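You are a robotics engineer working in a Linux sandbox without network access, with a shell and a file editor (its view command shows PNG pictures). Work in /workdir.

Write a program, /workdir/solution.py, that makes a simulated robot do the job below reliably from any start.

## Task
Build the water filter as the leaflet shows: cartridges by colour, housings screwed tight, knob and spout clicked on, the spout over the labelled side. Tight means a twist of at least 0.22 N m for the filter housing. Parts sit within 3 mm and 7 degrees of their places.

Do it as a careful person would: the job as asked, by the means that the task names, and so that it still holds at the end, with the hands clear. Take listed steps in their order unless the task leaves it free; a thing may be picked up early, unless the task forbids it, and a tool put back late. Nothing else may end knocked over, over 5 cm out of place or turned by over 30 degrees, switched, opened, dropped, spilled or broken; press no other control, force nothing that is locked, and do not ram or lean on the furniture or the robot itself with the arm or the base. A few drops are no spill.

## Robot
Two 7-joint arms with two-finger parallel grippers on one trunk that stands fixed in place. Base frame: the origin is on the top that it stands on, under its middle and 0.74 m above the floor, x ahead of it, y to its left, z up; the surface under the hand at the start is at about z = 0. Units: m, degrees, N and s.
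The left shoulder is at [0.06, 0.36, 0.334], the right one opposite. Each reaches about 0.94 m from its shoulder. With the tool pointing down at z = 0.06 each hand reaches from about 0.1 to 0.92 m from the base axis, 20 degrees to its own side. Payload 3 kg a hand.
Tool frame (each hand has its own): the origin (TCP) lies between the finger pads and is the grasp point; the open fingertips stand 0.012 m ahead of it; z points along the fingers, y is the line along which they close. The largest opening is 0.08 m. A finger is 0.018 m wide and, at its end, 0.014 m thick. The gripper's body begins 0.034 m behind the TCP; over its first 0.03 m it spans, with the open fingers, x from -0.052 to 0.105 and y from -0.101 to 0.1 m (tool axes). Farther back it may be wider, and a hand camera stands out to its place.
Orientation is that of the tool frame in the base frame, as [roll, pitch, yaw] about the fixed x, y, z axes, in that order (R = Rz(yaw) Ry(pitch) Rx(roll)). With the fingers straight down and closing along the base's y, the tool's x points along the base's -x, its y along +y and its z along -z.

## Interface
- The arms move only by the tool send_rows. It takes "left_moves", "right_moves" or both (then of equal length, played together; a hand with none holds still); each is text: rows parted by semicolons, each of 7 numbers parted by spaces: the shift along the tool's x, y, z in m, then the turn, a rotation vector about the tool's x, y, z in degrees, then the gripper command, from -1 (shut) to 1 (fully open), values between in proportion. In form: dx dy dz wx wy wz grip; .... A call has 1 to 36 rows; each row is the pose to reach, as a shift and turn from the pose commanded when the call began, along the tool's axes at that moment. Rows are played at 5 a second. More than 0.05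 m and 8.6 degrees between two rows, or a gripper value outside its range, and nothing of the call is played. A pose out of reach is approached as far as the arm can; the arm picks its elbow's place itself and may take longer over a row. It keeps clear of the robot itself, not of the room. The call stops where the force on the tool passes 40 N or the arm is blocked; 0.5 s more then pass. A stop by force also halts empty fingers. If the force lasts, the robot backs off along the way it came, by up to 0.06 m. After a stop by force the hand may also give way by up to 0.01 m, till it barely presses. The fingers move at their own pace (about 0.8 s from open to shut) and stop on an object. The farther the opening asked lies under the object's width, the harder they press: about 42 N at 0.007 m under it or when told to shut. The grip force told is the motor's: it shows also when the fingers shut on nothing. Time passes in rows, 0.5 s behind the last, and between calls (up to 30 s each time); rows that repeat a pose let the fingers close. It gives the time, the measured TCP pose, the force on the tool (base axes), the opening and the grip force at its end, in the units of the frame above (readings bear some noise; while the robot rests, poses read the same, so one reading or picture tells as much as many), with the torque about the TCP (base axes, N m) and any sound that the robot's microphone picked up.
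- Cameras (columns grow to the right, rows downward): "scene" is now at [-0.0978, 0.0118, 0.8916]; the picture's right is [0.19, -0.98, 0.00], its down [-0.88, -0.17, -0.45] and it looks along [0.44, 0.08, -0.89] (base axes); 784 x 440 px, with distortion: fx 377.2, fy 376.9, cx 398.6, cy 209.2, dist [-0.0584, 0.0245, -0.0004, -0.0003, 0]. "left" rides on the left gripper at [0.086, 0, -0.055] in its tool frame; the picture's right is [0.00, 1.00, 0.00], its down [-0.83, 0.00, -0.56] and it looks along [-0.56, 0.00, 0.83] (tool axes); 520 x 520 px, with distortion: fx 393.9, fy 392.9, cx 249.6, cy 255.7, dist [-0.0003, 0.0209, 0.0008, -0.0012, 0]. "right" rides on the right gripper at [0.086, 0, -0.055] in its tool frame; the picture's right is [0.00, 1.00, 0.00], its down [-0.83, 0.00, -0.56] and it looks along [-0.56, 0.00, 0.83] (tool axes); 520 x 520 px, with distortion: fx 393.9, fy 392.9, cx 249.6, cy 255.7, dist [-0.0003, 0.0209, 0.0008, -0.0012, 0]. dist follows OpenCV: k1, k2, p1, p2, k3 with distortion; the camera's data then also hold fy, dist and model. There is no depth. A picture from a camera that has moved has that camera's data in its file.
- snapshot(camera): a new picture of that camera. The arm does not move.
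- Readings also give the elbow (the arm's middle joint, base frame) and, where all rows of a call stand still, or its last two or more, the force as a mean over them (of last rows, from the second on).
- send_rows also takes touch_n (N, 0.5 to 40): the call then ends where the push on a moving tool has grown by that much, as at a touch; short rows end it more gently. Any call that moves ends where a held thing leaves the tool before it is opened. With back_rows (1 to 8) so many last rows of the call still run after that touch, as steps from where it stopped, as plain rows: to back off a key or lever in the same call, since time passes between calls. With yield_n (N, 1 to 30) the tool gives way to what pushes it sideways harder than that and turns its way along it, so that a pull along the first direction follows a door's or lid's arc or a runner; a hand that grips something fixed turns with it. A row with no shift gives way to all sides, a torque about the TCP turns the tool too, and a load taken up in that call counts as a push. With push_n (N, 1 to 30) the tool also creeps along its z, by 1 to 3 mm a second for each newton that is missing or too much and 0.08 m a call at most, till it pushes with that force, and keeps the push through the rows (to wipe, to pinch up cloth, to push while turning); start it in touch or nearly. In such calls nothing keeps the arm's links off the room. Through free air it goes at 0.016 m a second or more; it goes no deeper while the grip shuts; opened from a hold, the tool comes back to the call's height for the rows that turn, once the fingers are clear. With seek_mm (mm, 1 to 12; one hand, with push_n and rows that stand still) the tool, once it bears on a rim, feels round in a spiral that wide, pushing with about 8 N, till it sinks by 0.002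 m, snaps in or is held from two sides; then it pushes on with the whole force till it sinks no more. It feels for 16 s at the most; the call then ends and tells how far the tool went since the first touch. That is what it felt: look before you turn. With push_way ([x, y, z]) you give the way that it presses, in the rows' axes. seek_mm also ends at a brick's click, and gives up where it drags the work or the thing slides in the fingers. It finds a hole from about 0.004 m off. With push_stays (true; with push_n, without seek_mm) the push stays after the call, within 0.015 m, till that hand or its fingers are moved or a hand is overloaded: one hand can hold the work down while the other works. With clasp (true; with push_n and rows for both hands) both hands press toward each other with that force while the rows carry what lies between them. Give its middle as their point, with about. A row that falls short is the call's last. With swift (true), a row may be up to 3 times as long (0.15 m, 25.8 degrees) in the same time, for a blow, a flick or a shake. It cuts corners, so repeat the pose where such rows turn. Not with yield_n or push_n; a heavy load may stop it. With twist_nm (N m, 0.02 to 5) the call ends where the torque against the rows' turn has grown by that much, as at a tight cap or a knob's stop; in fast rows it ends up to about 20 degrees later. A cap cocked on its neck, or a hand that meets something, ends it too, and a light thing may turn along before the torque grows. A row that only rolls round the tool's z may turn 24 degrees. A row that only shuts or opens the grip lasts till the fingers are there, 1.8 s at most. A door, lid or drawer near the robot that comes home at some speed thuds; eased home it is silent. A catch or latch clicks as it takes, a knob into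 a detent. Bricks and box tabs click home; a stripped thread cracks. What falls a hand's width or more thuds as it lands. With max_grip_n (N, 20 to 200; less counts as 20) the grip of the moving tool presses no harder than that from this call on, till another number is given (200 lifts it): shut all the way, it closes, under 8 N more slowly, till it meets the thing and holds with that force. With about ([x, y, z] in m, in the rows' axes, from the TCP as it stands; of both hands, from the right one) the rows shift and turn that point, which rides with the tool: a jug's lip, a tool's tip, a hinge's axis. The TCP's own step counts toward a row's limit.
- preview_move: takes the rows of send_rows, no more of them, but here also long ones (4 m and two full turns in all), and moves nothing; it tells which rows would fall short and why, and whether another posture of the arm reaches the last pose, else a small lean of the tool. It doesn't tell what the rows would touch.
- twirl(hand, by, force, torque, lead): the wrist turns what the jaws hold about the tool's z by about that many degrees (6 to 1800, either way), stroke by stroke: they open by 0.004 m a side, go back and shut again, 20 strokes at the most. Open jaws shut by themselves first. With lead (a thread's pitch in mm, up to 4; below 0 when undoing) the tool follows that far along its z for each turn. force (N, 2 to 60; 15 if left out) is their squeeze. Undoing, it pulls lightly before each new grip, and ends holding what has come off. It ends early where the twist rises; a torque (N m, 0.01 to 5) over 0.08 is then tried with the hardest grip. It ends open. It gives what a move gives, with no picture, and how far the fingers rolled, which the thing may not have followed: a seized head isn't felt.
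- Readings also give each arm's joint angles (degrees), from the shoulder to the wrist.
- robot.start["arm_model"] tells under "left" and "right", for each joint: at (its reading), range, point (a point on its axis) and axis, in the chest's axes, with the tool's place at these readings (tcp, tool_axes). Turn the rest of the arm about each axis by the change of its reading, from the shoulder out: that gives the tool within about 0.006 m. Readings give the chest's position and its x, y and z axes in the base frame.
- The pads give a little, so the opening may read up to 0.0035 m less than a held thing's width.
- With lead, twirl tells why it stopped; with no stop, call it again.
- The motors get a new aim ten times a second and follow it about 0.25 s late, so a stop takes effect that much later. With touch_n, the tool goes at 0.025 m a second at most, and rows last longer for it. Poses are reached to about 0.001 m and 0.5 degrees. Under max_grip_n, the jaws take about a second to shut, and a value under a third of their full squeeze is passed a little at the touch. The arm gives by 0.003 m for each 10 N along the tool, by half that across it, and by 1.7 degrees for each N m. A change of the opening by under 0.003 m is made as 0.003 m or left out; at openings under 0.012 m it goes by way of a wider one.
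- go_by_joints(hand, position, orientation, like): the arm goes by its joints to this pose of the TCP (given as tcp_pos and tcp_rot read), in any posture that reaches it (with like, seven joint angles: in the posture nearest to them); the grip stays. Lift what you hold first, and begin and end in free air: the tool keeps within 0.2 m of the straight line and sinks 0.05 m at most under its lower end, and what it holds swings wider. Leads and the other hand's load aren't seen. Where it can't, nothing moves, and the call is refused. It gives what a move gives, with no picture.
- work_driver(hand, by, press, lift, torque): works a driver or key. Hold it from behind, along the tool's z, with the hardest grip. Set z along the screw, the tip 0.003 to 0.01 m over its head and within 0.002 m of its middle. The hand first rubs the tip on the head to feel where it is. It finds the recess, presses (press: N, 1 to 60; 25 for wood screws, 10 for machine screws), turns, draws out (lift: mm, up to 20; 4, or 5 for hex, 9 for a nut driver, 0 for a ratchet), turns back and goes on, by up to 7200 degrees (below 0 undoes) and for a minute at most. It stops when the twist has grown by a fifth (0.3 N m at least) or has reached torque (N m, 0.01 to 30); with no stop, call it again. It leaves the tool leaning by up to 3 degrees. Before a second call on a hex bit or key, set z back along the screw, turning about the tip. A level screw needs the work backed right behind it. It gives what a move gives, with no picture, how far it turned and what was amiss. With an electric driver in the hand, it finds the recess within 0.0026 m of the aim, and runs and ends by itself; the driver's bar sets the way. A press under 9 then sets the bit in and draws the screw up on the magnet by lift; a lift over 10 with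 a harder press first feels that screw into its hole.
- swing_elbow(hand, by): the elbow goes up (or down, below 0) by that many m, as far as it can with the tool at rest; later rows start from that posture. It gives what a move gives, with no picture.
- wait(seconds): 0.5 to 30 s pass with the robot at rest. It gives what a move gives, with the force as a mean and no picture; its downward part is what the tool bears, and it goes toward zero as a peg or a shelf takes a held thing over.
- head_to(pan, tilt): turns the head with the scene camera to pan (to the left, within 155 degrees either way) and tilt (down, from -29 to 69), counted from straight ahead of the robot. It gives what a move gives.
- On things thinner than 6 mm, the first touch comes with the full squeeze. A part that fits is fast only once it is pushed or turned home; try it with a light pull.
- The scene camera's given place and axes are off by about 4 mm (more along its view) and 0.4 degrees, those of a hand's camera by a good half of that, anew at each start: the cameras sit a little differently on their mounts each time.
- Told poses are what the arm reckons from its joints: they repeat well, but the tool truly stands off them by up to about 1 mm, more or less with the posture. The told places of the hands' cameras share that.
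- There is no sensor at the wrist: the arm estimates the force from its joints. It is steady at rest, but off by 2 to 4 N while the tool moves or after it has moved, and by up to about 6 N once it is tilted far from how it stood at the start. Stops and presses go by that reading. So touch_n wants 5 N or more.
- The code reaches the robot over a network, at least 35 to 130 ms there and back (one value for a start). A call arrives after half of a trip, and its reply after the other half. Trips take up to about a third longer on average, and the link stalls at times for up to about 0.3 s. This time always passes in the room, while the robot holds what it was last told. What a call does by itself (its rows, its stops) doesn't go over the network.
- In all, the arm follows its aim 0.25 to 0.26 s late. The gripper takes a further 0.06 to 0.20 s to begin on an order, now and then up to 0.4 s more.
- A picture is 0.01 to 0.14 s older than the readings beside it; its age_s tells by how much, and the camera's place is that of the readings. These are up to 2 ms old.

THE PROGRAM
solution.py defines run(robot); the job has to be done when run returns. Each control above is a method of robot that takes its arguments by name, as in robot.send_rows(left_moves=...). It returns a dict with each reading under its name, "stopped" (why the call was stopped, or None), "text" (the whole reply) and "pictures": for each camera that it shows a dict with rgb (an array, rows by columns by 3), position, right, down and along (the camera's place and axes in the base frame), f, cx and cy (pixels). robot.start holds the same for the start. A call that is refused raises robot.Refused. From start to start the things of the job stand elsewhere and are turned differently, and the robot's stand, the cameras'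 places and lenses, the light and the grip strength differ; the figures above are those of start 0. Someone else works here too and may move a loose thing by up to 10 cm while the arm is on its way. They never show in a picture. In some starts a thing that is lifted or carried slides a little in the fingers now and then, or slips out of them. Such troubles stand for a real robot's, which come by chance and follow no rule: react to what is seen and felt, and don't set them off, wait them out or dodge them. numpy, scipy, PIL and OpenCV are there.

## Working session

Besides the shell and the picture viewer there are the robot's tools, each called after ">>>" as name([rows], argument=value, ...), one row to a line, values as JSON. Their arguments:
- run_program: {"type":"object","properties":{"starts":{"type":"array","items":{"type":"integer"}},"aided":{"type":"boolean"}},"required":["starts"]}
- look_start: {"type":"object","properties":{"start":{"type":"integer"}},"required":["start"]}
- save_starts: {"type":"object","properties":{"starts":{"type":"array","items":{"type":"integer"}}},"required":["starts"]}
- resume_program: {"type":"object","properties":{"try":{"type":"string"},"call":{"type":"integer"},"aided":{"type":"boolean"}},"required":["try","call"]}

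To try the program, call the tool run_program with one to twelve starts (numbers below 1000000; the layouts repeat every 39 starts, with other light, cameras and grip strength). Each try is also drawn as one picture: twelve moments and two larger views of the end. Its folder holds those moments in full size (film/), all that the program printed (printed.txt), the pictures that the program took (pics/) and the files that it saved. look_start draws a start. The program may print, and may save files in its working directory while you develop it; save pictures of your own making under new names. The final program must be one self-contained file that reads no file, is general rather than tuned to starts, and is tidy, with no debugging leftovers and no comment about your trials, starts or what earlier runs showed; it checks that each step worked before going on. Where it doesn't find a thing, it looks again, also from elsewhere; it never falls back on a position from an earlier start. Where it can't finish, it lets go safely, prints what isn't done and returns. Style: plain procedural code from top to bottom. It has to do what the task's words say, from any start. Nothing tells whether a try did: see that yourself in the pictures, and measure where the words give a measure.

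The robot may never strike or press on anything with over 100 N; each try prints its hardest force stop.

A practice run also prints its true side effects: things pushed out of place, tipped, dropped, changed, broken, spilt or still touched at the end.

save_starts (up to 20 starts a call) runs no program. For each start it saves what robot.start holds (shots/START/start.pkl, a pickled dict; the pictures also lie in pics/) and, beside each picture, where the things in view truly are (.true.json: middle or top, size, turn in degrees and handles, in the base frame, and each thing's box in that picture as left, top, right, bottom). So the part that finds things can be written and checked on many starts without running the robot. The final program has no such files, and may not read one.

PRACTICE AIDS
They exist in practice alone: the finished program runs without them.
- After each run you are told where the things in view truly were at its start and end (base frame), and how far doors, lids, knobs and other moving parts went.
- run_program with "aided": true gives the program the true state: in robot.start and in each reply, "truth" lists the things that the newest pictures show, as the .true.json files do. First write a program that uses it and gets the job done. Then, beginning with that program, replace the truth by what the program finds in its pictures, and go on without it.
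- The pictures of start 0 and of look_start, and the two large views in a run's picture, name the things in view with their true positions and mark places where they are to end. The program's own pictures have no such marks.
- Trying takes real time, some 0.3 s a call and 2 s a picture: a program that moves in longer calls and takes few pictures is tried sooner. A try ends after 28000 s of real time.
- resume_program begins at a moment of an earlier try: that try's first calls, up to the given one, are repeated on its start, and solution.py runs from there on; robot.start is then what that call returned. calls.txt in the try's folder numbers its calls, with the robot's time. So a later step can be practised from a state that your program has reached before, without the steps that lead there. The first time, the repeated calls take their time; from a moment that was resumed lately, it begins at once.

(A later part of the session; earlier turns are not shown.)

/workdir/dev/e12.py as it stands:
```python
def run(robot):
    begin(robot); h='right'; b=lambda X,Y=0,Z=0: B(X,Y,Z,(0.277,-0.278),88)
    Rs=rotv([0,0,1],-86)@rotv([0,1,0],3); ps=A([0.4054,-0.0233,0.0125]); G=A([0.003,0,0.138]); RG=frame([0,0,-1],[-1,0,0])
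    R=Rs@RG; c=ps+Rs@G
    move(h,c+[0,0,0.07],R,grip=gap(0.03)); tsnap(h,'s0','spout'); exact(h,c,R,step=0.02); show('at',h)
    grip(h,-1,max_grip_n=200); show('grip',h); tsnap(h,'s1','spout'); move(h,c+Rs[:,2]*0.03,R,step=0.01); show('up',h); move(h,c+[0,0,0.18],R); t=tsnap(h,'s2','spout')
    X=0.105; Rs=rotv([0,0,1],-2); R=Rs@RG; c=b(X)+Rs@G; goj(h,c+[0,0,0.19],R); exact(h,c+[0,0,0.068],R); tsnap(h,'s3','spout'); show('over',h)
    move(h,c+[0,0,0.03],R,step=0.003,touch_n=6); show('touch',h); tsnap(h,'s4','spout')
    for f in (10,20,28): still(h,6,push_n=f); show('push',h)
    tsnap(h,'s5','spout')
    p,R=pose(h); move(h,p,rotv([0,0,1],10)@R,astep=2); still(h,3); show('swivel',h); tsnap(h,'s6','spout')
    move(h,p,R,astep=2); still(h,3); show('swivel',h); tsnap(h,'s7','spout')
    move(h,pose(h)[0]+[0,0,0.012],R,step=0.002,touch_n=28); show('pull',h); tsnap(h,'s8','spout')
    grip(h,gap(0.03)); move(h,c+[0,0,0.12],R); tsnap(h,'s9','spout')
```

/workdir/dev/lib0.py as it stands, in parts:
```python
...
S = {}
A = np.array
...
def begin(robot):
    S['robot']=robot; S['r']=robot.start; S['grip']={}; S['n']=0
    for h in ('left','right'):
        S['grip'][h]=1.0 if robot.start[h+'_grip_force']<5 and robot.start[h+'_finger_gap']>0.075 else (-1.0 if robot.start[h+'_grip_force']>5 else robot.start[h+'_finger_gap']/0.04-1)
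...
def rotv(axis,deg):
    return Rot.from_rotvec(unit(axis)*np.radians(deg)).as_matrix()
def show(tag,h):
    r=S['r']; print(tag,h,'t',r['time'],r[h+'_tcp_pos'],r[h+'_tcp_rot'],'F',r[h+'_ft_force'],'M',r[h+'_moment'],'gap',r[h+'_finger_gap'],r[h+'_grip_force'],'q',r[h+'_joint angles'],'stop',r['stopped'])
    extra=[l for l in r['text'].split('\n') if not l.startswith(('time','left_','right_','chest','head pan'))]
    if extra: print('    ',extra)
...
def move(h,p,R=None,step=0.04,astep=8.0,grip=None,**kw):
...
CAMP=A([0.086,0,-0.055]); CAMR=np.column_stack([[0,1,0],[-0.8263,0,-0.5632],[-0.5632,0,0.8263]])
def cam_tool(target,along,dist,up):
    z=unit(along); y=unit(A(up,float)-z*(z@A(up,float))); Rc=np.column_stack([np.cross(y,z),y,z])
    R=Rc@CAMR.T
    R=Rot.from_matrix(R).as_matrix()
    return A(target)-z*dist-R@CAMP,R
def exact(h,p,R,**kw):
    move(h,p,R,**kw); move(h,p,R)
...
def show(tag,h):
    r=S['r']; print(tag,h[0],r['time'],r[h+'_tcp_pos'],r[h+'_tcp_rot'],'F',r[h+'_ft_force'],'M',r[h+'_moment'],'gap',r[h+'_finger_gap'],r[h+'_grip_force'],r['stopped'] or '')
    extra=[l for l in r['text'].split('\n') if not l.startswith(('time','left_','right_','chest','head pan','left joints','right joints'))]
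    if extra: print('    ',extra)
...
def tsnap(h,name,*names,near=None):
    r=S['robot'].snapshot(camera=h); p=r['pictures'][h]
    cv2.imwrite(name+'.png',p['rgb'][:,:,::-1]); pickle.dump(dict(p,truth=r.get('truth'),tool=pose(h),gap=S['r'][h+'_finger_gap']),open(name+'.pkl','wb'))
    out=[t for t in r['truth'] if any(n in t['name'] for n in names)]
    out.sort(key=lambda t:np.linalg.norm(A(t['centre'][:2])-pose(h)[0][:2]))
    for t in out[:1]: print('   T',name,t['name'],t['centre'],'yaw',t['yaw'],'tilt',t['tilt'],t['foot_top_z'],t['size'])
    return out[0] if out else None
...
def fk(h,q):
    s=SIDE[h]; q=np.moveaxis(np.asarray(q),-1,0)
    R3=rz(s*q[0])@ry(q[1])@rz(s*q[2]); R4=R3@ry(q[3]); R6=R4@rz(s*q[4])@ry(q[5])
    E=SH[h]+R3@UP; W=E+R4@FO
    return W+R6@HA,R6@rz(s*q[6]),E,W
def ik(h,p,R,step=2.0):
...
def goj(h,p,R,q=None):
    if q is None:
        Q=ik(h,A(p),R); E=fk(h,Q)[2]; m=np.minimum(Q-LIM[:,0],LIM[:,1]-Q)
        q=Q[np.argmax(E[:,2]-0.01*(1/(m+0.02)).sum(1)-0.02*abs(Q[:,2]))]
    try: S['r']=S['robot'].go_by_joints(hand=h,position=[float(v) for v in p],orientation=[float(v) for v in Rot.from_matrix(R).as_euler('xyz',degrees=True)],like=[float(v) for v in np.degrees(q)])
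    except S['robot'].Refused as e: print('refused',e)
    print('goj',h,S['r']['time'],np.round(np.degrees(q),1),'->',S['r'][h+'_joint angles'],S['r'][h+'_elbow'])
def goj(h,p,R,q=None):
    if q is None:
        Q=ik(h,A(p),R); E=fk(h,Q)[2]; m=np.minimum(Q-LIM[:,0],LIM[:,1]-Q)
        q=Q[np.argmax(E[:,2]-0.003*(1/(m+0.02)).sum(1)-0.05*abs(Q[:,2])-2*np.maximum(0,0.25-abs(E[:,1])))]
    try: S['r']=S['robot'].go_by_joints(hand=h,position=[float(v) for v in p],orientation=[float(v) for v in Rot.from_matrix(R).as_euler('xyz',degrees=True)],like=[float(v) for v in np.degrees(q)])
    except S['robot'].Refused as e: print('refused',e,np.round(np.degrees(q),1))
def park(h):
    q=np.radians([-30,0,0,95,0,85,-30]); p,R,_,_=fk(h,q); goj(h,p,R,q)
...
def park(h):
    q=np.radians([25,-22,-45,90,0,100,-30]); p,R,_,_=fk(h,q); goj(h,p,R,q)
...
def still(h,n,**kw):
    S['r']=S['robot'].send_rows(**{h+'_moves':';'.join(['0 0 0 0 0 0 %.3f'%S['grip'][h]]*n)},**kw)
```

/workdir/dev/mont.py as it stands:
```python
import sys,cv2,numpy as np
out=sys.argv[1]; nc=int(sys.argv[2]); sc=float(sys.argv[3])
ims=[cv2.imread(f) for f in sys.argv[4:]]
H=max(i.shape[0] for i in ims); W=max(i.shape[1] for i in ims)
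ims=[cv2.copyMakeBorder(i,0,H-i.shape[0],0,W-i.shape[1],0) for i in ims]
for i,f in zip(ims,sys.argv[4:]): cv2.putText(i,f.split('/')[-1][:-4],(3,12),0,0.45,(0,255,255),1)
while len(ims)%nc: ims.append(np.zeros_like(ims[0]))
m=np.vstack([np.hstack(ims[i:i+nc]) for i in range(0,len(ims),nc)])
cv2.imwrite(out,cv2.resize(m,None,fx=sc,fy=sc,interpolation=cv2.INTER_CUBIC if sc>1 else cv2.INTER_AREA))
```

```bash
cd /workdir; Q=runs/017_start2; python3 dev/mont.py view/a.png 3 1 $Q/s0.png $Q/s1.png $Q/s2.png; cat $Q/printed.txt | head -5
```

```text
   T s0 filter spout [0.408, -0.061, 0.095] yaw 4.0 tilt 3 [0.012, 0.178] [0.018, 0.085, 0.163]
at r 48.0 [0.4061, -0.0335, 0.1504] [-179.8, -2.9, 93.9] F [1.0, 1.5, 1.3] M [0.0, 0.22, -0.1] gap 0.0298 0.0
grip r 49.2 [0.4068, -0.0333, 0.1503] [-179.9, -2.9, 93.9] F [0.4, 1.3, 0.6] M [0.04, 0.11, -0.09] gap 0.0093 37.8
   T s1 filter spout [0.408, -0.061, 0.095] yaw 3.0 tilt 3 [0.012, 0.178] [0.018, 0.085, 0.163]
up r 50.5 [0.4056, -0.0359, 0.1806] [-179.9, -2.5, 93.9] F [0.1, -0.1, -2.8] M [-0.11, -0.04, -0.15] gap 0.0093 38.1
```

View /workdir/view/a.png

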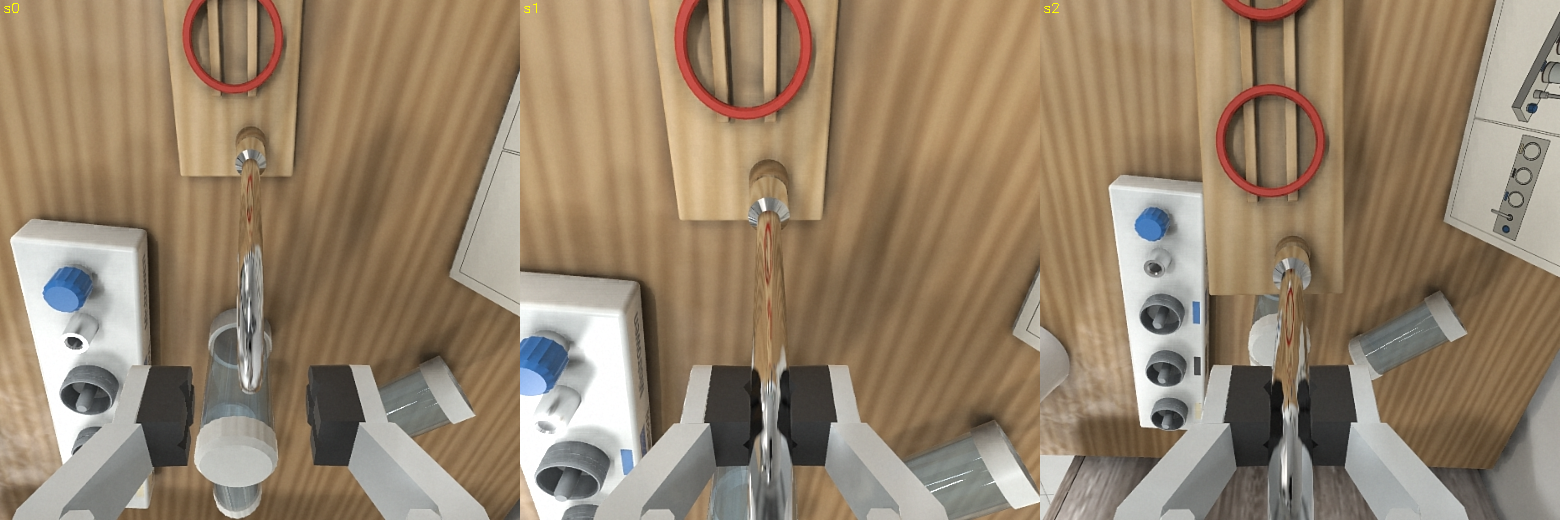

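```bash
cd /workdir; python3 - <<'E'
s=open('dev/e12.py').read()
s=s.replace("move(h,c+Rs[:,2]*0.03,R,step=0.01); show('up',h);","m=ps+Rs[:,2]*0.01; W=rotv(Rs[:,1],-3.5); c=m+W@(c-m); R=W@R; exact(h,c,R,astep=1.5); tsnap(h,'s1b','spout'); move(h,c+[0,0,0.03],R,step=0.006); still(h,2); show('up',h); tsnap(h,'s1c','board');")
s=s.replace("X=0.105;","X=0.105\n    if t['tilt']>5: return\n    pass;")
open('dev/e12.py','w').write(s)
E
cat dev/lib0.py dev/e12.py > solution.py
```

```text
(no output)
```

>>> resume_program(try="014_start2", call=25, aided=true)

```text
start 2: the program ran to its end; ended at 83 s after 35 calls; force stops 0; side effects: none; picture: runs/018_start2/film.png
truly, at the start (base frame, m): filter base middle [0.277, -0.278, 0.032], turned 88.0 degrees; sealing ring middle [0.379, 0.209, 0.023], turned -86.0 degrees; sediment cartridge middle [0.26, 0.275, 0.056], turned 2.0 degrees; sealing ring middle [0.385, 0.122, 0.023], turned -86.0 degrees; carbon cartridge middle [0.275, 0.476, 0.056], turned 22.0 degrees; sealing ring middle [0.391, 0.036, 0.023], turned -86.0 degrees; mineral cartridge middle [0.427, 0.331, 0.056], turned -6.0 degrees; filter housing middle [0.408, -0.207, 0.065], turned -23.0 degrees; filter housing middle [0.41, -0.371, 0.028], turned -83.0 degrees; filter housing middle [0.562, -0.274, 0.028], turned -139.0 degrees; valve knob middle [0.491, 0.264, 0.01], turned -127.0 degrees; filter spout middle [0.408, -0.061, 0.095], turned 4.0 degrees; filter leaflet middle [0.664, 0.087, 0.133], turned -87.0 degrees; ribbed parts board middle [0.387, 0.099, 0.016], turned -86.0 degrees; milk pan middle [0.44, -0.76, 0.189], turned -170.0 degrees; rice canister middle [0.69, -0.74, 0.208], turned -90.0 degrees
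truly, at the end (base frame, m): filter base middle [0.276, -0.278, 0.032], turned 88.0 degrees; sealing ring middle [0.379, 0.209, 0.023], turned -86.0 degrees; sediment cartridge middle [0.26, 0.275, 0.056], turned 2.0 degrees; sealing ring middle [0.385, 0.122, 0.023], turned -86.0 degrees; carbon cartridge middle [0.275, 0.476, 0.056], turned 22.0 degrees; sealing ring middle [0.391, 0.035, 0.023], turned -86.0 degrees; mineral cartridge middle [0.427, 0.331, 0.056], turned -6.0 degrees; filter housing middle [0.408, -0.207, 0.065], turned -23.0 degrees; filter housing middle [0.41, -0.371, 0.028], turned -83.0 degrees; filter housing middle [0.562, -0.274, 0.028], turned -139.0 degrees; valve knob middle [0.282, -0.126, 0.055], turned 10.0 degrees; filter spout middle [0.317, -0.175, 0.123], turned 87.0 degrees; ribbed parts board middle [0.386, 0.099, 0.016], turned -86.0 degrees
, -0.3, 1.3] M [0.09, 0.25, 0.01] gap 0.0298 0.0
grip r 49.1 [0.4066, -0.0334, 0.1503] [-179.9, -3.0, 93.9] F [1.4, -0.3, 1.4] M [0.09, 0.23, 0.02] gap 0.0093 38.2
   T s1 filter spout [0.408, -0.061, 0.095] yaw 4.0 tilt 3 [0.012, 0.178] [0.018, 0.085, 0.163]
   T s1b filter spout [0.407, -0.057, 0.097] yaw 4.0 tilt 1 [0.015, 0.178] [0.018, 0.085, 0.163]
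up r 53.9 [0.4054, -0.026, 0.1804] [-180.0, 0.8, 94.0] F [-0.5, -1.0, -1.3] M [0.12, 0.03, -0.11] gap 0.0093 38.3
   T s1c ribbed parts board [0.386, 0.099, 0.016] yaw -86.0 tilt 0 [0.0, 0.032] [0.3, 0.08, 0.032]
   T s2 filter spout [0.407, -0.057, 0.277] yaw 4.0 tilt 1 [0.196, 0.359] [0.018, 0.085, 0.163]
   T s3 filter spout [0.313, -0.176, 0.152] yaw 87.0 tilt 0 [0.071, 0.233] [0.018, 0.085, 0.163]
over r 64.1 [0.2833, -0.174, 0.2057] [180.0, 0.0, 177.8] F [0.5, 0.5, 0.9] M [-0.05, -0.11, 0.0] gap 0.0093 38.6
touch r 67.0 [0.2841, -0.1725, 0.1785] [180.0, 0.0, 177.9] F [-1.2, -1.1, 3.6] M [0.22, -0.15, -0.12] gap 0.0093 37.3
     ["stopped in row 11 (right hand): the force on the tool changed by as much as was asked; the commanded pose now lies on the row's line, as far along as the tool got"]
   T s4 filter spout [0.314, -0.174, 0.125] yaw 87.0 tilt 0 [0.043, 0.206] [0.018, 0.085, 0.163]
push r 68.9 [0.2847, -0.1721, 0.1783] [-180.0, -0.1, 177.8] F [-2.0, -2.0, 9.2] M [0.11, -0.11, -0.14] gap 0.0093 38.1
push r 70.7 [0.2843, -0.1727, 0.1771] [179.9, 0.1, 177.7] F [-6.6, -5.8, 19.9] M [0.14, -0.17, -0.18] gap 0.0093 38.1
     ['heard: snap']
push r 72.4 [0.2844, -0.1727, 0.177] [179.8, 0.2, 177.7] F [-8.8, -8.2, 29.1] M [0.12, -0.14, -0.16] gap 0.0093 38.0
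   T s5 filter spout [0.314, -0.175, 0.124] yaw 87.0 tilt 0 [0.042, 0.205] [0.018, 0.085, 0.163]
swivel r 75.3 [0.2842, -0.1727, 0.1762] [179.2, 0.2, -172.4] F [-4.7, -8.2, 24.7] M [0.36, -0.03, -0.34] gap 0.0097 37.7
   T s6 filter spout [0.314, -0.175, 0.124] yaw 87.0 tilt 0 [0.042, 0.205] [0.018, 0.085, 0.163]
swivel r 78.1 [0.285, -0.1729, 0.1758] [-179.8, 0.4, 178.2] F [-1.0, -6.4, 19.3] M [0.12, 0.06, -0.14] gap 0.0093 37.8
   T s7 filter spout [0.314, -0.175, 0.124] yaw 87.0 tilt 0 [0.042, 0.205] [0.018, 0.085, 0.163]
pull r 80.2 [0.2842, -0.1729, 0.1812] [-179.8, -0.1, 177.7] F [-0.5, -0.6, 0.7] M [-0.05, -0.1, -0.25] gap 0.0093 37.9
     ['heard: pop']
   T s8 filter spout [0.313, -0.175, 0.129] yaw 87.0 tilt 0 [0.048, 0.21] [0.018, 0.085, 0.163]
   T s9 filter spout [0.317, -0.175, 0.123] yaw 87.0 tilt 3 [0.04, 0.207] [0.018, 0.085, 0.163]
```

```bash
cd /workdir; cat > dev/t6.py <<'E'
import sys; sys.path.insert(0,'dev')
from lib0 import *
for c,t in (((0.34,0.33,0.56),(0.33,0.33,0)),((0.42,0.12,0.56),(0.33,0.12,0))):
    c=A(c);t=A(t); p,R=cam_tool(t,t-c,np.linalg.norm(t-c),[1,0,0]); Q=ik('left',p,R); E=fk('left',Q)[2]; q=Q[np.argmax(E[:,2]-0.05*abs(Q[:,2]))]
    print(p,R[:,2],np.round(np.degrees(q)),fk('left',q)[2:])
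for q in ([0,-10,0,95,0,42,0],[0,-8,0,95,0,43,0]):
    p,R,E,W=fk('left',np.radians(q)); print(p,p+R@CAMP,R@CAMR[:,2],R@CAMR[:,1])
E
python3 dev/t6.py
```

```text
[0.3784 0.33   0.4654] [-0.5779  0.     -0.8161] [  7. -19.  -3. 117.   2. 117.   5.] (array([0.0356, 0.3672, 0.6596]), array([0.4265, 0.3377, 0.685 ]))
[0.4447 0.12   0.4609] [-0.6872  0.     -0.7265] [ 23.   7.  -0.  91.  18. 122.  27.] (array([0.1694, 0.3132, 0.6382]), array([0.53  , 0.16  , 0.6652]))
[0.68   0.36   0.7209] [0.5843 0.36   0.6853] [ 0.9989  0.     -0.0475] [0.0475 0.     0.9989]
[0.692  0.36   0.6952] [0.5946 0.36   0.6647] [ 0.995   0.     -0.0997] [0.0997 0.     0.995 ]
```

```bash
cd /workdir; cat > dev/e13.py <<'E'
def keep(cam,name):
    r=S['robot'].snapshot(camera=cam); p=dict(r['pictures'][cam]); p['png']=cv2.imencode('.png',p.pop('rgb'))[1]
    pickle.dump(dict(p,truth=r.get('truth'),reply={k:v for k,v in S['r'].items() if k not in('pictures','truth')},cam=cam),open(name+'.pkl','wb'))
def goq(h,q):
    q=np.radians(q); p,R,_,_=fk(h,q); goj(h,p,R,q)
def run(robot):
    begin(robot)
    rows={h+'_moves':';'.join('0 0 %.4f 0 0 0 1'%(-(0.43-robot.start[h+'_tcp_pos'][2])*i/4) for i in range(1,5)) for h in('left','right')}
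    S['r']=robot.send_rows(**rows)
    for h in('left','right'): goq(h,[0,-19,0,117,0,117,0])
    S['r']=robot.head_to(pan=0,tilt=63)
    for c in('left','right','scene'): keep(c,'A_'+c)
    goq('left',[23,7,0,91,18,122,27]); keep('left','B_left'); park('left')
    goq('right',[23,7,0,91,18,122,27]); keep('right','B_right')
E
cat dev/lib0.py dev/e13.py > solution.py
```

```text
(no output)
```

>>> run_program(starts=[1,3,4,5,6,8,10,14,24,26,28,36], aided=true)

```text
start 1: the program ran to its end; ended at 12 s after 12 calls; force stops 0; side effects: none; picture: runs/019_start1/film.png
truly, at the start (base frame, m): filter base middle [0.259, 0.166, 0.032], turned 60.0 degrees; sealing ring middle [0.479, 0.281, 0.023], turned -96.0 degrees; sediment cartridge middle [0.263, 0.5, 0.056], turned -56.0 degrees; sealing ring middle [0.469, 0.194, 0.023], turned -96.0 degrees; carbon cartridge middle [0.383, 0.573, 0.056], turned -84.0 degrees; sealing ring middle [0.46, 0.108, 0.023], turned -96.0 degrees; mineral cartridge middle [0.285, 0.42, 0.056], turned 175.0 degrees; filter housing middle [0.195, -0.162, 0.028], turned 27.0 degrees; filter housing middle [0.325, -0.353, 0.028], turned 88.0 degrees; filter housing middle [0.454, -0.152, 0.028], turned 96.0 degrees; valve knob middle [0.408, 0.452, 0.01], turned 0.0 degrees; filter spout middle [0.459, 0.009, 0.095], turned -6.0 degrees; filter leaflet middle [0.659, 0.163, 0.133], turned -94.0 degrees; ribbed parts board middle [0.467, 0.171, 0.016], turned -96.0 degrees
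truly, at the end (base frame, m): filter base middle [0.259, 0.166, 0.032], turned 60.0 degrees; sealing ring middle [0.479, 0.281, 0.023], turned -96.0 degrees; sediment cartridge middle [0.263, 0.5, 0.056], turned -56.0 degrees; sealing ring middle [0.469, 0.194, 0.023], turned -96.0 degrees; carbon cartridge middle [0.383, 0.573, 0.056], turned -84.0 degrees; sealing ring middle [0.46, 0.108, 0.023], turned -96.0 degrees; mineral cartridge middle [0.285, 0.42, 0.056], turned 175.0 degrees; filter housing middle [0.195, -0.162, 0.028], turned 27.0 degrees; filter housing middle [0.325, -0.353, 0.028], turned 88.0 degrees; filter housing middle [0.454, -0.152, 0.028], turned 96.0 degrees; valve knob middle [0.408, 0.452, 0.01], turned 0.0 degrees; filter spout middle [0.459, 0.009, 0.095], turned -6.0 degrees

start 3: the program ran to its end; ended at 14 s after 12 calls; force stops 0; side effects: none; picture: runs/019_start3/film.png
truly, at the start (base frame, m): filter base middle [0.237, 0.048, 0.032], turned -68.0 degrees; sealing ring middle [0.469, 0.202, 0.023], turned -88.0 degrees; sediment cartridge middle [0.209, 0.295, 0.056], turned 176.0 degrees; sealing ring middle [0.473, 0.115, 0.023], turned -88.0 degrees; carbon cartridge middle [0.338, 0.438, 0.056], turned -149.0 degrees; sealing ring middle [0.476, 0.028, 0.023], turned -88.0 degrees; mineral cartridge middle [0.397, 0.327, 0.056], turned -157.0 degrees; filter housing middle [0.245, -0.288, 0.028], turned 99.0 degrees; filter housing middle [0.424, -0.365, 0.028], turned -123.0 degrees; filter housing middle [0.506, -0.221, 0.028], turned -23.0 degrees; valve knob middle [0.443, 0.394, 0.01], turned 73.0 degrees; filter spout middle [0.49, -0.069, 0.095], turned 2.0 degrees; filter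 leaflet middle [0.664, 0.079, 0.133], turned -90.0 degrees; ribbed parts board middle [0.474, 0.092, 0.016], turned -88.0 degrees
truly, at the end (base frame, m): filter base middle [0.237, 0.048, 0.032], turned -68.0 degrees; sealing ring middle [0.469, 0.202, 0.023], turned -88.0 degrees; sediment cartridge middle [0.209, 0.295, 0.056], turned 176.0 degrees; sealing ring middle [0.473, 0.115, 0.023], turned -88.0 degrees; carbon cartridge middle [0.338, 0.438, 0.056], turned -149.0 degrees; sealing ring middle [0.476, 0.028, 0.023], turned -88.0 degrees; mineral cartridge middle [0.397, 0.327, 0.056], turned -157.0 degrees; filter housing middle [0.245, -0.288, 0.028], turned 99.0 degrees; filter housing middle [0.424, -0.365, 0.028], turned -123.0 degrees; filter housing middle [0.506, -0.221, 0.028], turned -23.0 degrees; valve knob middle [0.443, 0.394, 0.01], turned 73.0 degrees; filter spout middle [0.49, -0.069, 0.095], turned 2.0 degrees

start 4: the program ran to its end; ended at 13 s after 12 calls; force stops 0; side effects: none; picture: runs/019_start4/film.png
truly, at the start (base frame, m): filter base middle [0.297, -0.097, 0.032], turned 95.0 degrees; sealing ring middle [0.475, 0.078, 0.023], turned -99.0 degrees; sediment cartridge middle [0.202, 0.229, 0.056], turned -81.0 degrees; sealing ring middle [0.461, -0.007, 0.023], turned -99.0 degrees; carbon cartridge middle [0.238, 0.37, 0.056], turned 96.0 degrees; sealing ring middle [0.447, -0.093, 0.023], turned -99.0 degrees; mineral cartridge middle [0.259, 0.19, 0.056], turned -87.0 degrees; filter housing middle [0.274, -0.319, 0.028], turned 106.0 degrees; filter housing middle [0.415, -0.467, 0.028], turned 150.0 degrees; filter housing middle [0.517, -0.296, 0.028], turned 103.0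 degrees; valve knob middle [0.509, 0.159, 0.01], turned -27.0 degrees; filter spout middle [0.441, -0.192, 0.095], turned -9.0 degrees; filter leaflet middle [0.647, 0.009, 0.133], turned -88.0 degrees; ribbed parts board middle [0.457, -0.03, 0.016], turned -99.0 degrees
truly, at the end (base frame, m): filter base middle [0.297, -0.097, 0.032], turned 95.0 degrees; sealing ring middle [0.475, 0.078, 0.023], turned -99.0 degrees; sediment cartridge middle [0.202, 0.229, 0.056], turned -81.0 degrees; sealing ring middle [0.461, -0.007, 0.023], turned -99.0 degrees; carbon cartridge middle [0.238, 0.37, 0.056], turned 96.0 degrees; sealing ring middle [0.447, -0.093, 0.023], turned -99.0 degrees; mineral cartridge middle [0.259, 0.19, 0.056], turned -87.0 degrees; filter housing middle [0.274, -0.319, 0.028], turned 106.0 degrees; filter housing middle [0.415, -0.467, 0.028], turned 150.0 degrees; filter housing middle [0.517, -0.296, 0.028], turned 103.0 degrees; valve knob middle [0.509, 0.159, 0.01], turned -27.0 degrees; filter spout middle [0.441, -0.192, 0.095], turned -9.0 degrees; filter leaflet middle [0.647, 0.009, 0.133], turned -88.0 degrees

start 5: the program ran to its end; ended at 14 s after 12 calls; force stops 0; side effects: none; picture: runs/019_start5/film.png
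truly, at the start (base frame, m): filter base middle [0.172, -0.047, 0.032], turned -83.0 degrees; sealing ring middle [0.36, 0.095, 0.023], turned -90.0 degrees; sediment cartridge middle [0.174, 0.265, 0.056], turned -122.0 degrees; sealing ring middle [0.36, 0.008, 0.023], turned -90.0 degrees; carbon cartridge middle [0.402, 0.325, 0.056], turned -77.0 degrees; sealing ring middle [0.36, -0.079, 0.023], turned -90.0 degrees; mineral cartridge middle [0.333, 0.203, 0.056], turned -37.0 degrees; filter housing middle [0.282, -0.27, 0.028], turned 59.0 degrees; filter housing middle [0.214, -0.424, 0.028], turned -158.0 degrees; filter housing middle [0.378, -0.352, 0.028], turned -105.0 degrees; valve knob middle [0.424, 0.169, 0.01], turned 136.0 degrees; filter spout middle [0.37, -0.177, 0.095], turned 0.0 degrees; filter leaflet middle [0.568, -0.047, 0.133], turned -90.0 degrees; ribbed parts board middle [0.36, -0.015, 0.016], turned -90.0 degrees
truly, at the end (base frame, m): filter base middle [0.172, -0.047, 0.032], turned -83.0 degrees; sealing ring middle [0.36, 0.095, 0.023], turned -90.0 degrees; sediment cartridge middle [0.174, 0.265, 0.056], turned -122.0 degrees; sealing ring middle [0.36, 0.008, 0.023], turned -90.0 degrees; carbon cartridge middle [0.402, 0.325, 0.056], turned -77.0 degrees; sealing ring middle [0.36, -0.079, 0.023], turned -90.0 degrees; mineral cartridge middle [0.333, 0.203, 0.056], turned -37.0 degrees; filter housing middle [0.282, -0.27, 0.028], turned 59.0 degrees; filter housing middle [0.214, -0.424, 0.028], turned -158.0 degrees; filter housing middle [0.378, -0.352, 0.028], turned -105.0 degrees; valve knob middle [0.424, 0.169, 0.01], turned 136.0 degrees; filter spout middle [0.37, -0.177, 0.095], turned 0.0 degrees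; filter leaflet middle [0.568, -0.047, 0.133], turned -90.0 degrees

start 6: the program ran to its end; ended at 12 s after 12 calls; force stops 0; side effects: none; picture: runs/019_start6/film.png
truly, at the start (base frame, m): filter base middle [0.228, -0.005, 0.032], turned -124.0 degrees; sealing ring middle [0.504, 0.129, 0.023], turned -100.0 degrees; sediment cartridge middle [0.355, 0.24, 0.056], turned -30.0 degrees; sealing ring middle [0.489, 0.043, 0.023], turned -100.0 degrees; carbon cartridge middle [0.297, 0.388, 0.056], turned 161.0 degrees; sealing ring middle [0.473, -0.043, 0.023], turned -100.0 degrees; mineral cartridge middle [0.217, 0.246, 0.056], turned -34.0 degrees; filter housing middle [0.286, -0.261, 0.028], turned 41.0 degrees; filter housing middle [0.249, -0.426, 0.028], turned -9.0 degrees; filter housing middle [0.434, -0.25, 0.028], turned -180.0 degrees; valve knob middle [0.297, 0.308, 0.01], turned 104.0 degrees; filter spout middle [0.465, -0.141, 0.095], turned -10.0 degrees; filter leaflet middle [0.665, -0.155, 0.133], turned -90.0 degrees; ribbed parts board middle [0.485, 0.02, 0.016], turned -100.0 degrees
truly, at the end (base frame, m): filter base middle [0.228, -0.005, 0.032], turned -124.0 degrees; sealing ring middle [0.504, 0.129, 0.023], turned -100.0 degrees; sediment cartridge middle [0.355, 0.24, 0.056], turned -30.0 degrees; sealing ring middle [0.489, 0.043, 0.023], turned -100.0 degrees; carbon cartridge middle [0.297, 0.388, 0.056], turned 161.0 degrees; sealing ring middle [0.473, -0.043, 0.023], turned -100.0 degrees; mineral cartridge middle [0.217, 0.246, 0.056], turned -34.0 degrees; filter housing middle [0.286, -0.261, 0.028], turned 41.0 degrees; filter housing middle [0.249, -0.426, 0.028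], turned -9.0 degrees; filter housing middle [0.434, -0.25, 0.028], turned -180.0 degrees; valve knob middle [0.297, 0.308, 0.01], turned 104.0 degrees; filter spout middle [0.465, -0.141, 0.095], turned -10.0 degrees; filter leaflet middle [0.665, -0.155, 0.133], turned -90.0 degrees

start 8: the program ran to its end; ended at 12 s after 12 calls; force stops 0; side effects: none; picture: runs/019_start8/film.png
truly, at the start (base frame, m): filter base middle [0.251, 0.091, 0.032], turned 49.0 degrees; sealing ring middle [0.481, 0.206, 0.023], turned -92.0 degrees; sediment cartridge middle [0.362, 0.308, 0.056], turned 48.0 degrees; sealing ring middle [0.478, 0.119, 0.023], turned -92.0 degrees; carbon cartridge middle [0.474, 0.51, 0.056], turned 154.0 degrees; sealing ring middle [0.474, 0.032, 0.023], turned -92.0 degrees; mineral cartridge middle [0.255, 0.35, 0.056], turned -122.0 degrees; filter housing middle [0.356, -0.208, 0.028], turned -106.0 degrees; filter housing middle [0.122, -0.178, 0.028], turned -29.0 degrees; filter housing middle [0.494, -0.194, 0.028], turned -172.0 degrees; valve knob middle [0.433, 0.334, 0.01], turned -6.0 degrees; filter spout middle [0.481, -0.066, 0.095], turned -2.0 degrees; filter leaflet middle [0.661, 0.078, 0.133], turned -89.0 degrees; ribbed parts board middle [0.477, 0.096, 0.016], turned -92.0 degrees
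truly, at the end (base frame, m): filter base middle [0.251, 0.091, 0.032], turned 49.0 degrees; sealing ring middle [0.481, 0.206, 0.023], turned -92.0 degrees; sediment cartridge middle [0.362, 0.308, 0.056], turned 48.0 degrees; sealing ring middle [0.478, 0.119, 0.023], turned -92.0 degrees; carbon cartridge middle [0.474, 0.51, 0.056], turned 154.0 degrees; sealing ring middle [0.474, 0.032, 0.023], turned -92.0 degrees; mineral cartridge middle [0.255, 0.35, 0.056], turned -122.0 degrees; filter housing middle [0.356, -0.208, 0.028], turned -106.0 degrees; filter housing middle [0.122, -0.178, 0.028], turned -29.0 degrees; filter housing middle [0.494, -0.194, 0.028], turned -172.0 degrees; valve knob middle [0.433, 0.334, 0.01], turned -6.0 degrees; filter spout middle [0.481, -0.066, 0.095], turned -2.0 degrees

start 10: the program ran to its end; ended at 13 s after 12 calls; force stops 0; side effects: none; picture: runs/019_start10/film.png
truly, at the start (base frame, m): filter base middle [0.322, -0.083, 0.032], turned -91.0 degrees; sealing ring middle [0.46, 0.045, 0.023], turned -90.0 degrees; sediment cartridge middle [0.475, 0.163, 0.056], turned 162.0 degrees; sealing ring middle [0.46, -0.042, 0.023], turned -90.0 degrees; carbon cartridge middle [0.507, 0.233, 0.056], turned 102.0 degrees; sealing ring middle [0.46, -0.129, 0.023], turned -90.0 degrees; mineral cartridge middle [0.308, 0.164, 0.056], turned -161.0 degrees; filter housing middle [0.365, -0.328, 0.028], turned 134.0 degrees; filter housing middle [0.422, -0.468, 0.028], turned 39.0 degrees; filter housing middle [0.492, -0.326, 0.028], turned 148.0 degrees; valve knob middle [0.371, 0.13, 0.01], turned -81.0 degrees; filter spout middle [0.47, -0.227, 0.095], turned 0.0 degrees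; filter leaflet middle [0.664, -0.085, 0.133], turned -90.0 degrees; ribbed parts board middle [0.46, -0.065, 0.016], turned -90.0 degrees
truly, at the end (base frame, m): filter base middle [0.322, -0.083, 0.032], turned -91.0 degrees; sealing ring middle [0.46, 0.045, 0.023], turned -90.0 degrees; sediment cartridge middle [0.475, 0.163, 0.056], turned 162.0 degrees; sealing ring middle [0.46, -0.042, 0.023], turned -90.0 degrees; carbon cartridge middle [0.507, 0.233, 0.056], turned 102.0 degrees; sealing ring middle [0.46, -0.129, 0.023], turned -90.0 degrees; mineral cartridge middle [0.308, 0.164, 0.056], turned -161.0 degrees; filter housing middle [0.365, -0.328, 0.028], turned 134.0 degrees; filter housing middle [0.422, -0.468, 0.028], turned 39.0 degrees; filter housing middle [0.492, -0.326, 0.028], turned 148.0 degrees; valve knob middle [0.371, 0.13, 0.01], turned -81.0 degrees; filter spout middle [0.47, -0.227, 0.095], turned 0.0 degrees; filter leaflet middle [0.664, -0.085, 0.133], turned -90.0 degrees

start 14: the program ran to its end; ended at 12 s after 12 calls; force stops 0; side effects: none; picture: runs/019_start14/film.png
truly, at the start (base frame, m): filter base middle [0.246, 0.11, 0.032], turned -46.0 degrees; sealing ring middle [0.491, 0.197, 0.023], turned -91.0 degrees; sediment cartridge middle [0.304, 0.4, 0.056], turned 152.0 degrees; sealing ring middle [0.49, 0.11, 0.023], turned -91.0 degrees; carbon cartridge middle [0.473, 0.444, 0.056], turned -135.0 degrees; sealing ring middle [0.489, 0.023, 0.023], turned -91.0 degrees; mineral cartridge middle [0.23, 0.335, 0.056], turned -47.0 degrees; filter housing middle [0.375, -0.182, 0.028], turned -119.0 degrees; filter housing middle [0.28, -0.349, 0.028], turned 14.0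 degrees; filter housing middle [0.519, -0.264, 0.028], turned 70.0 degrees; valve knob middle [0.381, 0.312, 0.01], turned 159.0 degrees; filter spout middle [0.498, -0.075, 0.095], turned -1.0 degrees; filter leaflet middle [0.664, 0.081, 0.133], turned -93.0 degrees; ribbed parts board middle [0.49, 0.087, 0.016], turned -91.0 degrees
truly, at the end (base frame, m): filter base middle [0.246, 0.11, 0.032], turned -46.0 degrees; sealing ring middle [0.491, 0.197, 0.023], turned -91.0 degrees; sediment cartridge middle [0.304, 0.4, 0.056], turned 152.0 degrees; sealing ring middle [0.49, 0.11, 0.023], turned -91.0 degrees; carbon cartridge middle [0.473, 0.444, 0.056], turned -135.0 degrees; sealing ring middle [0.489, 0.023, 0.023], turned -91.0 degrees; mineral cartridge middle [0.23, 0.335, 0.056], turned -47.0 degrees; filter housing middle [0.375, -0.182, 0.028], turned -119.0 degrees; filter housing middle [0.28, -0.349, 0.028], turned 14.0 degrees; filter housing middle [0.519, -0.264, 0.028], turned 70.0 degrees; valve knob middle [0.381, 0.312, 0.01], turned 159.0 degrees; filter spout middle [0.498, -0.075, 0.095], turned -1.0 degrees

start 24: the program ran to its end; ended at 14 s after 12 calls; force stops 0; side effects: none; picture: runs/019_start24/film.png
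truly, at the start (base frame, m): filter base middle [0.278, 0.077, 0.032], turned -101.0 degrees; sealing ring middle [0.45, 0.169, 0.023], turned -86.0 degrees; sediment cartridge middle [0.389, 0.404, 0.056], turned 174.0 degrees; sealing ring middle [0.456, 0.082, 0.023], turned -86.0 degrees; carbon cartridge middle [0.496, 0.516, 0.056], turned 23.0 degrees; sealing ring middle [0.462, -0.005, 0.023], turned -86.0 degrees; mineral cartridge middle [0.229, 0.302, 0.056], turned 71.0 degrees; filter housing middle [0.258, -0.223, 0.065], turned -74.0 degrees; filter housing middle [0.328, -0.371, 0.028], turned 111.0 degrees; filter housing middle [0.493, -0.265, 0.028], turned -55.0 degrees; valve knob middle [0.462, 0.261, 0.01], turned -107.0 degrees; filter spout middle [0.478, -0.102, 0.095], turned 4.0 degrees; ribbed parts board middle [0.458, 0.059, 0.016], turned -86.0 degrees; filter leaflet middle [0.647, 0.125, 0.133], turned -95.0 degrees
truly, at the end (base frame, m): filter base middle [0.278, 0.077, 0.032], turned -101.0 degrees; sealing ring middle [0.45, 0.169, 0.023], turned -86.0 degrees; sediment cartridge middle [0.389, 0.404, 0.056], turned 174.0 degrees; sealing ring middle [0.456, 0.082, 0.023], turned -86.0 degrees; carbon cartridge middle [0.496, 0.516, 0.056], turned 23.0 degrees; sealing ring middle [0.462, -0.005, 0.023], turned -86.0 degrees; mineral cartridge middle [0.229, 0.302, 0.056], turned 71.0 degrees; filter housing middle [0.258, -0.223, 0.065], turned -74.0 degrees; filter housing middle [0.328, -0.371, 0.028], turned 111.0 degrees; filter housing middle [0.493, -0.265, 0.028], turned -55.0 degrees; valve knob middle [0.462, 0.261, 0.01], turned -107.0 degrees; filter spout middle [0.478, -0.102, 0.095], turned 4.0 degrees

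start 26: the program ran to its end; ended at 13 s after 12 calls; force stops 0; side effects: none; picture: runs/019_start26/film.png
truly, at the start (base frame, m): filter base middle [0.242, 0.115, 0.032], turned -106.0 degrees; sealing ring middle [0.43, 0.287, 0.023], turned -87.0 degrees; sediment cartridge middle [0.321, 0.464, 0.056], turned 91.0 degrees; sealing ring middle [0.435, 0.2, 0.023], turned -87.0 degrees; carbon cartridge middle [0.259, 0.54, 0.056], turned 152.0 degrees; sealing ring middle [0.439, 0.113, 0.023], turned -87.0 degrees; mineral cartridge middle [0.225, 0.347, 0.056], turned -171.0 degrees; filter housing middle [0.094, -0.144, 0.028], turned -175.0 degrees; filter housing middle [0.274, -0.346, 0.028], turned 169.0 degrees; filter housing middle [0.416, -0.178, 0.028], turned 0.0 degrees; valve knob middle [0.398, 0.415, 0.01], turned 44.0 degrees; filter spout middle [0.454, 0.015, 0.095], turned 3.0 degrees; filter leaflet middle [0.612, 0.096, 0.133], turned -92.0 degrees; ribbed parts board middle [0.436, 0.177, 0.016], turned -87.0 degrees
truly, at the end (base frame, m): filter base middle [0.242, 0.115, 0.032], turned -106.0 degrees; sealing ring middle [0.43, 0.287, 0.023], turned -87.0 degrees; sediment cartridge middle [0.321, 0.464, 0.056], turned 91.0 degrees; sealing ring middle [0.435, 0.2, 0.023], turned -87.0 degrees; carbon cartridge middle [0.259, 0.54, 0.056], turned 152.0 degrees; sealing ring middle [0.439, 0.113, 0.023], turned -87.0 degrees; mineral cartridge middle [0.225, 0.347, 0.056], turned -171.0 degrees; filter housing middle [0.094, -0.144, 0.028], turned -175.0 degrees; filter housing middle [0.274, -0.346, 0.028], turned 169.0 degrees; filter housing middle [0.416, -0.178, 0.028], turned 0.0 degrees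; valve knob middle [0.398, 0.415, 0.01], turned 44.0 degrees; filter spout middle [0.454, 0.015, 0.095], turned 3.0 degrees

start 28: the program ran to its end; ended at 12 s after 12 calls; force stops 0; side effects: none; picture: runs/019_start28/film.png
truly, at the start (base frame, m): filter base middle [0.228, 0.086, 0.032], turned 51.0 degrees; sealing ring middle [0.485, 0.209, 0.023], turned -95.0 degrees; sediment cartridge middle [0.3, 0.366, 0.056], turned -27.0 degrees; sealing ring middle [0.477, 0.123, 0.023], turned -95.0 degrees; carbon cartridge middle [0.444, 0.398, 0.056], turned -155.0 degrees; sealing ring middle [0.47, 0.036, 0.023], turned -95.0 degrees; mineral cartridge middle [0.346, 0.294, 0.056], turned -69.0 degrees; filter housing middle [0.277, -0.218, 0.065], turned 141.0 degrees; filter housing middle [0.414, -0.308, 0.028], turned 92.0 degrees; filter housing middle [0.538, -0.205, 0.028], turned 139.0 degrees; valve knob middle [0.451, 0.33, 0.01], turned 146.0 degrees; filter spout middle [0.472, -0.063, 0.095], turned -5.0 degrees; filter leaflet middle [0.659, 0.121, 0.133], turned -88.0 degrees; ribbed parts board middle [0.475, 0.1, 0.016], turned -95.0 degrees
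truly, at the end (base frame, m): filter base middle [0.228, 0.086, 0.032], turned 51.0 degrees; sealing ring middle [0.485, 0.209, 0.023], turned -95.0 degrees; sediment cartridge middle [0.3, 0.366, 0.056], turned -27.0 degrees; sealing ring middle [0.477, 0.123, 0.023], turned -95.0 degrees; carbon cartridge middle [0.444, 0.398, 0.056], turned -155.0 degrees; sealing ring middle [0.47, 0.036, 0.023], turned -95.0 degrees; mineral cartridge middle [0.346, 0.294, 0.056], turned -69.0 degrees; filter housing middle [0.277, -0.218, 0.065], turned 141.0 degrees; filter housing middle [0.414, -0.308, 0.028], turned 92.0 degrees; filter housing middle [0.538, -0.205, 0.028], turned 139.0 degrees; valve knob middle [0.451, 0.33, 0.01], turned 146.0 degrees; filter spout middle [0.472, -0.063, 0.095], turned -5.0 degrees

start 36: the program ran to its end; ended at 12 s after 12 calls; force stops 0; side effects: none; picture: runs/019_start36/film.png
truly, at the start (base frame, m): filter base middle [0.138, 0.009, 0.032], turned 79.0 degrees; sealing ring middle [0.396, 0.163, 0.023], turned -94.0 degrees; sediment cartridge middle [0.251, 0.354, 0.056], turned 67.0 degrees; sealing ring middle [0.391, 0.077, 0.023], turned -94.0 degrees; carbon cartridge middle [0.314, 0.573, 0.056], turned 44.0 degrees; sealing ring middle [0.385, -0.01, 0.023], turned -94.0 degrees; mineral cartridge middle [0.281, 0.18, 0.056], turned 30.0 degrees; filter housing middle [0.287, -0.196, 0.065], turned -107.0 degrees; filter housing middle [0.304, -0.375, 0.028], turned 27.0 degrees; filter housing middle [0.488, -0.225, 0.028], turned 31.0 degrees; valve knob middle [0.32, 0.281, 0.01], turned -55.0 degrees; filter spout middle [0.388, -0.109, 0.095], turned -4.0 degrees; filter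 leaflet middle [0.611, 0.186, 0.133], turned -93.0 degrees; ribbed parts board middle [0.389, 0.054, 0.016], turned -94.0 degrees
truly, at the end (base frame, m): filter base middle [0.138, 0.009, 0.032], turned 79.0 degrees; sealing ring middle [0.396, 0.163, 0.023], turned -94.0 degrees; sediment cartridge middle [0.251, 0.354, 0.056], turned 67.0 degrees; sealing ring middle [0.391, 0.077, 0.023], turned -94.0 degrees; carbon cartridge middle [0.314, 0.573, 0.056], turned 44.0 degrees; sealing ring middle [0.385, -0.01, 0.023], turned -94.0 degrees; mineral cartridge middle [0.281, 0.18, 0.056], turned 30.0 degrees; filter housing middle [0.287, -0.196, 0.065], turned -107.0 degrees; filter housing middle [0.304, -0.375, 0.028], turned 27.0 degrees; filter housing middle [0.488, -0.225, 0.028], turned 31.0 degrees; valve knob middle [0.32, 0.281, 0.01], turned -55.0 degrees; filter spout middle [0.388, -0.109, 0.095], turned -4.0 degrees
```

```bash
cd /workdir; ls runs | tail -12
```

```text
019_start1
019_start10
019_start14
019_start24
019_start26
019_start28
019_start3
019_start36
019_start4
019_start5
019_start6
019_start8
```

```bash
cd /workdir; cat > dev/data.py <<'E'
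import pickle,cv2,numpy as np,glob
def load(f):
    p=pickle.load(open(f,'rb'))
    if 'png' in p: p['rgb']=cv2.imdecode(p['png'],1)
    return p
E
cat > dev/t7.py <<'E'
import sys; sys.path.insert(0,'dev')
from data import *
rows=[]
for s in (1,24,36):
    ims=[load(f'runs/019_start{s}/{n}.pkl')['rgb'][:,:,::-1] for n in('A_left','A_right','A_scene')]
    ims[2]=cv2.copyMakeBorder(ims[2],40,40,0,0,0); rows.append(np.hstack(ims))
cv2.imwrite('view/a.png',cv2.resize(np.vstack(rows),None,fx=.9,fy=.9,interpolation=cv2.INTER_AREA))
E
python3 dev/t7.py
```

```text
(no output)
```

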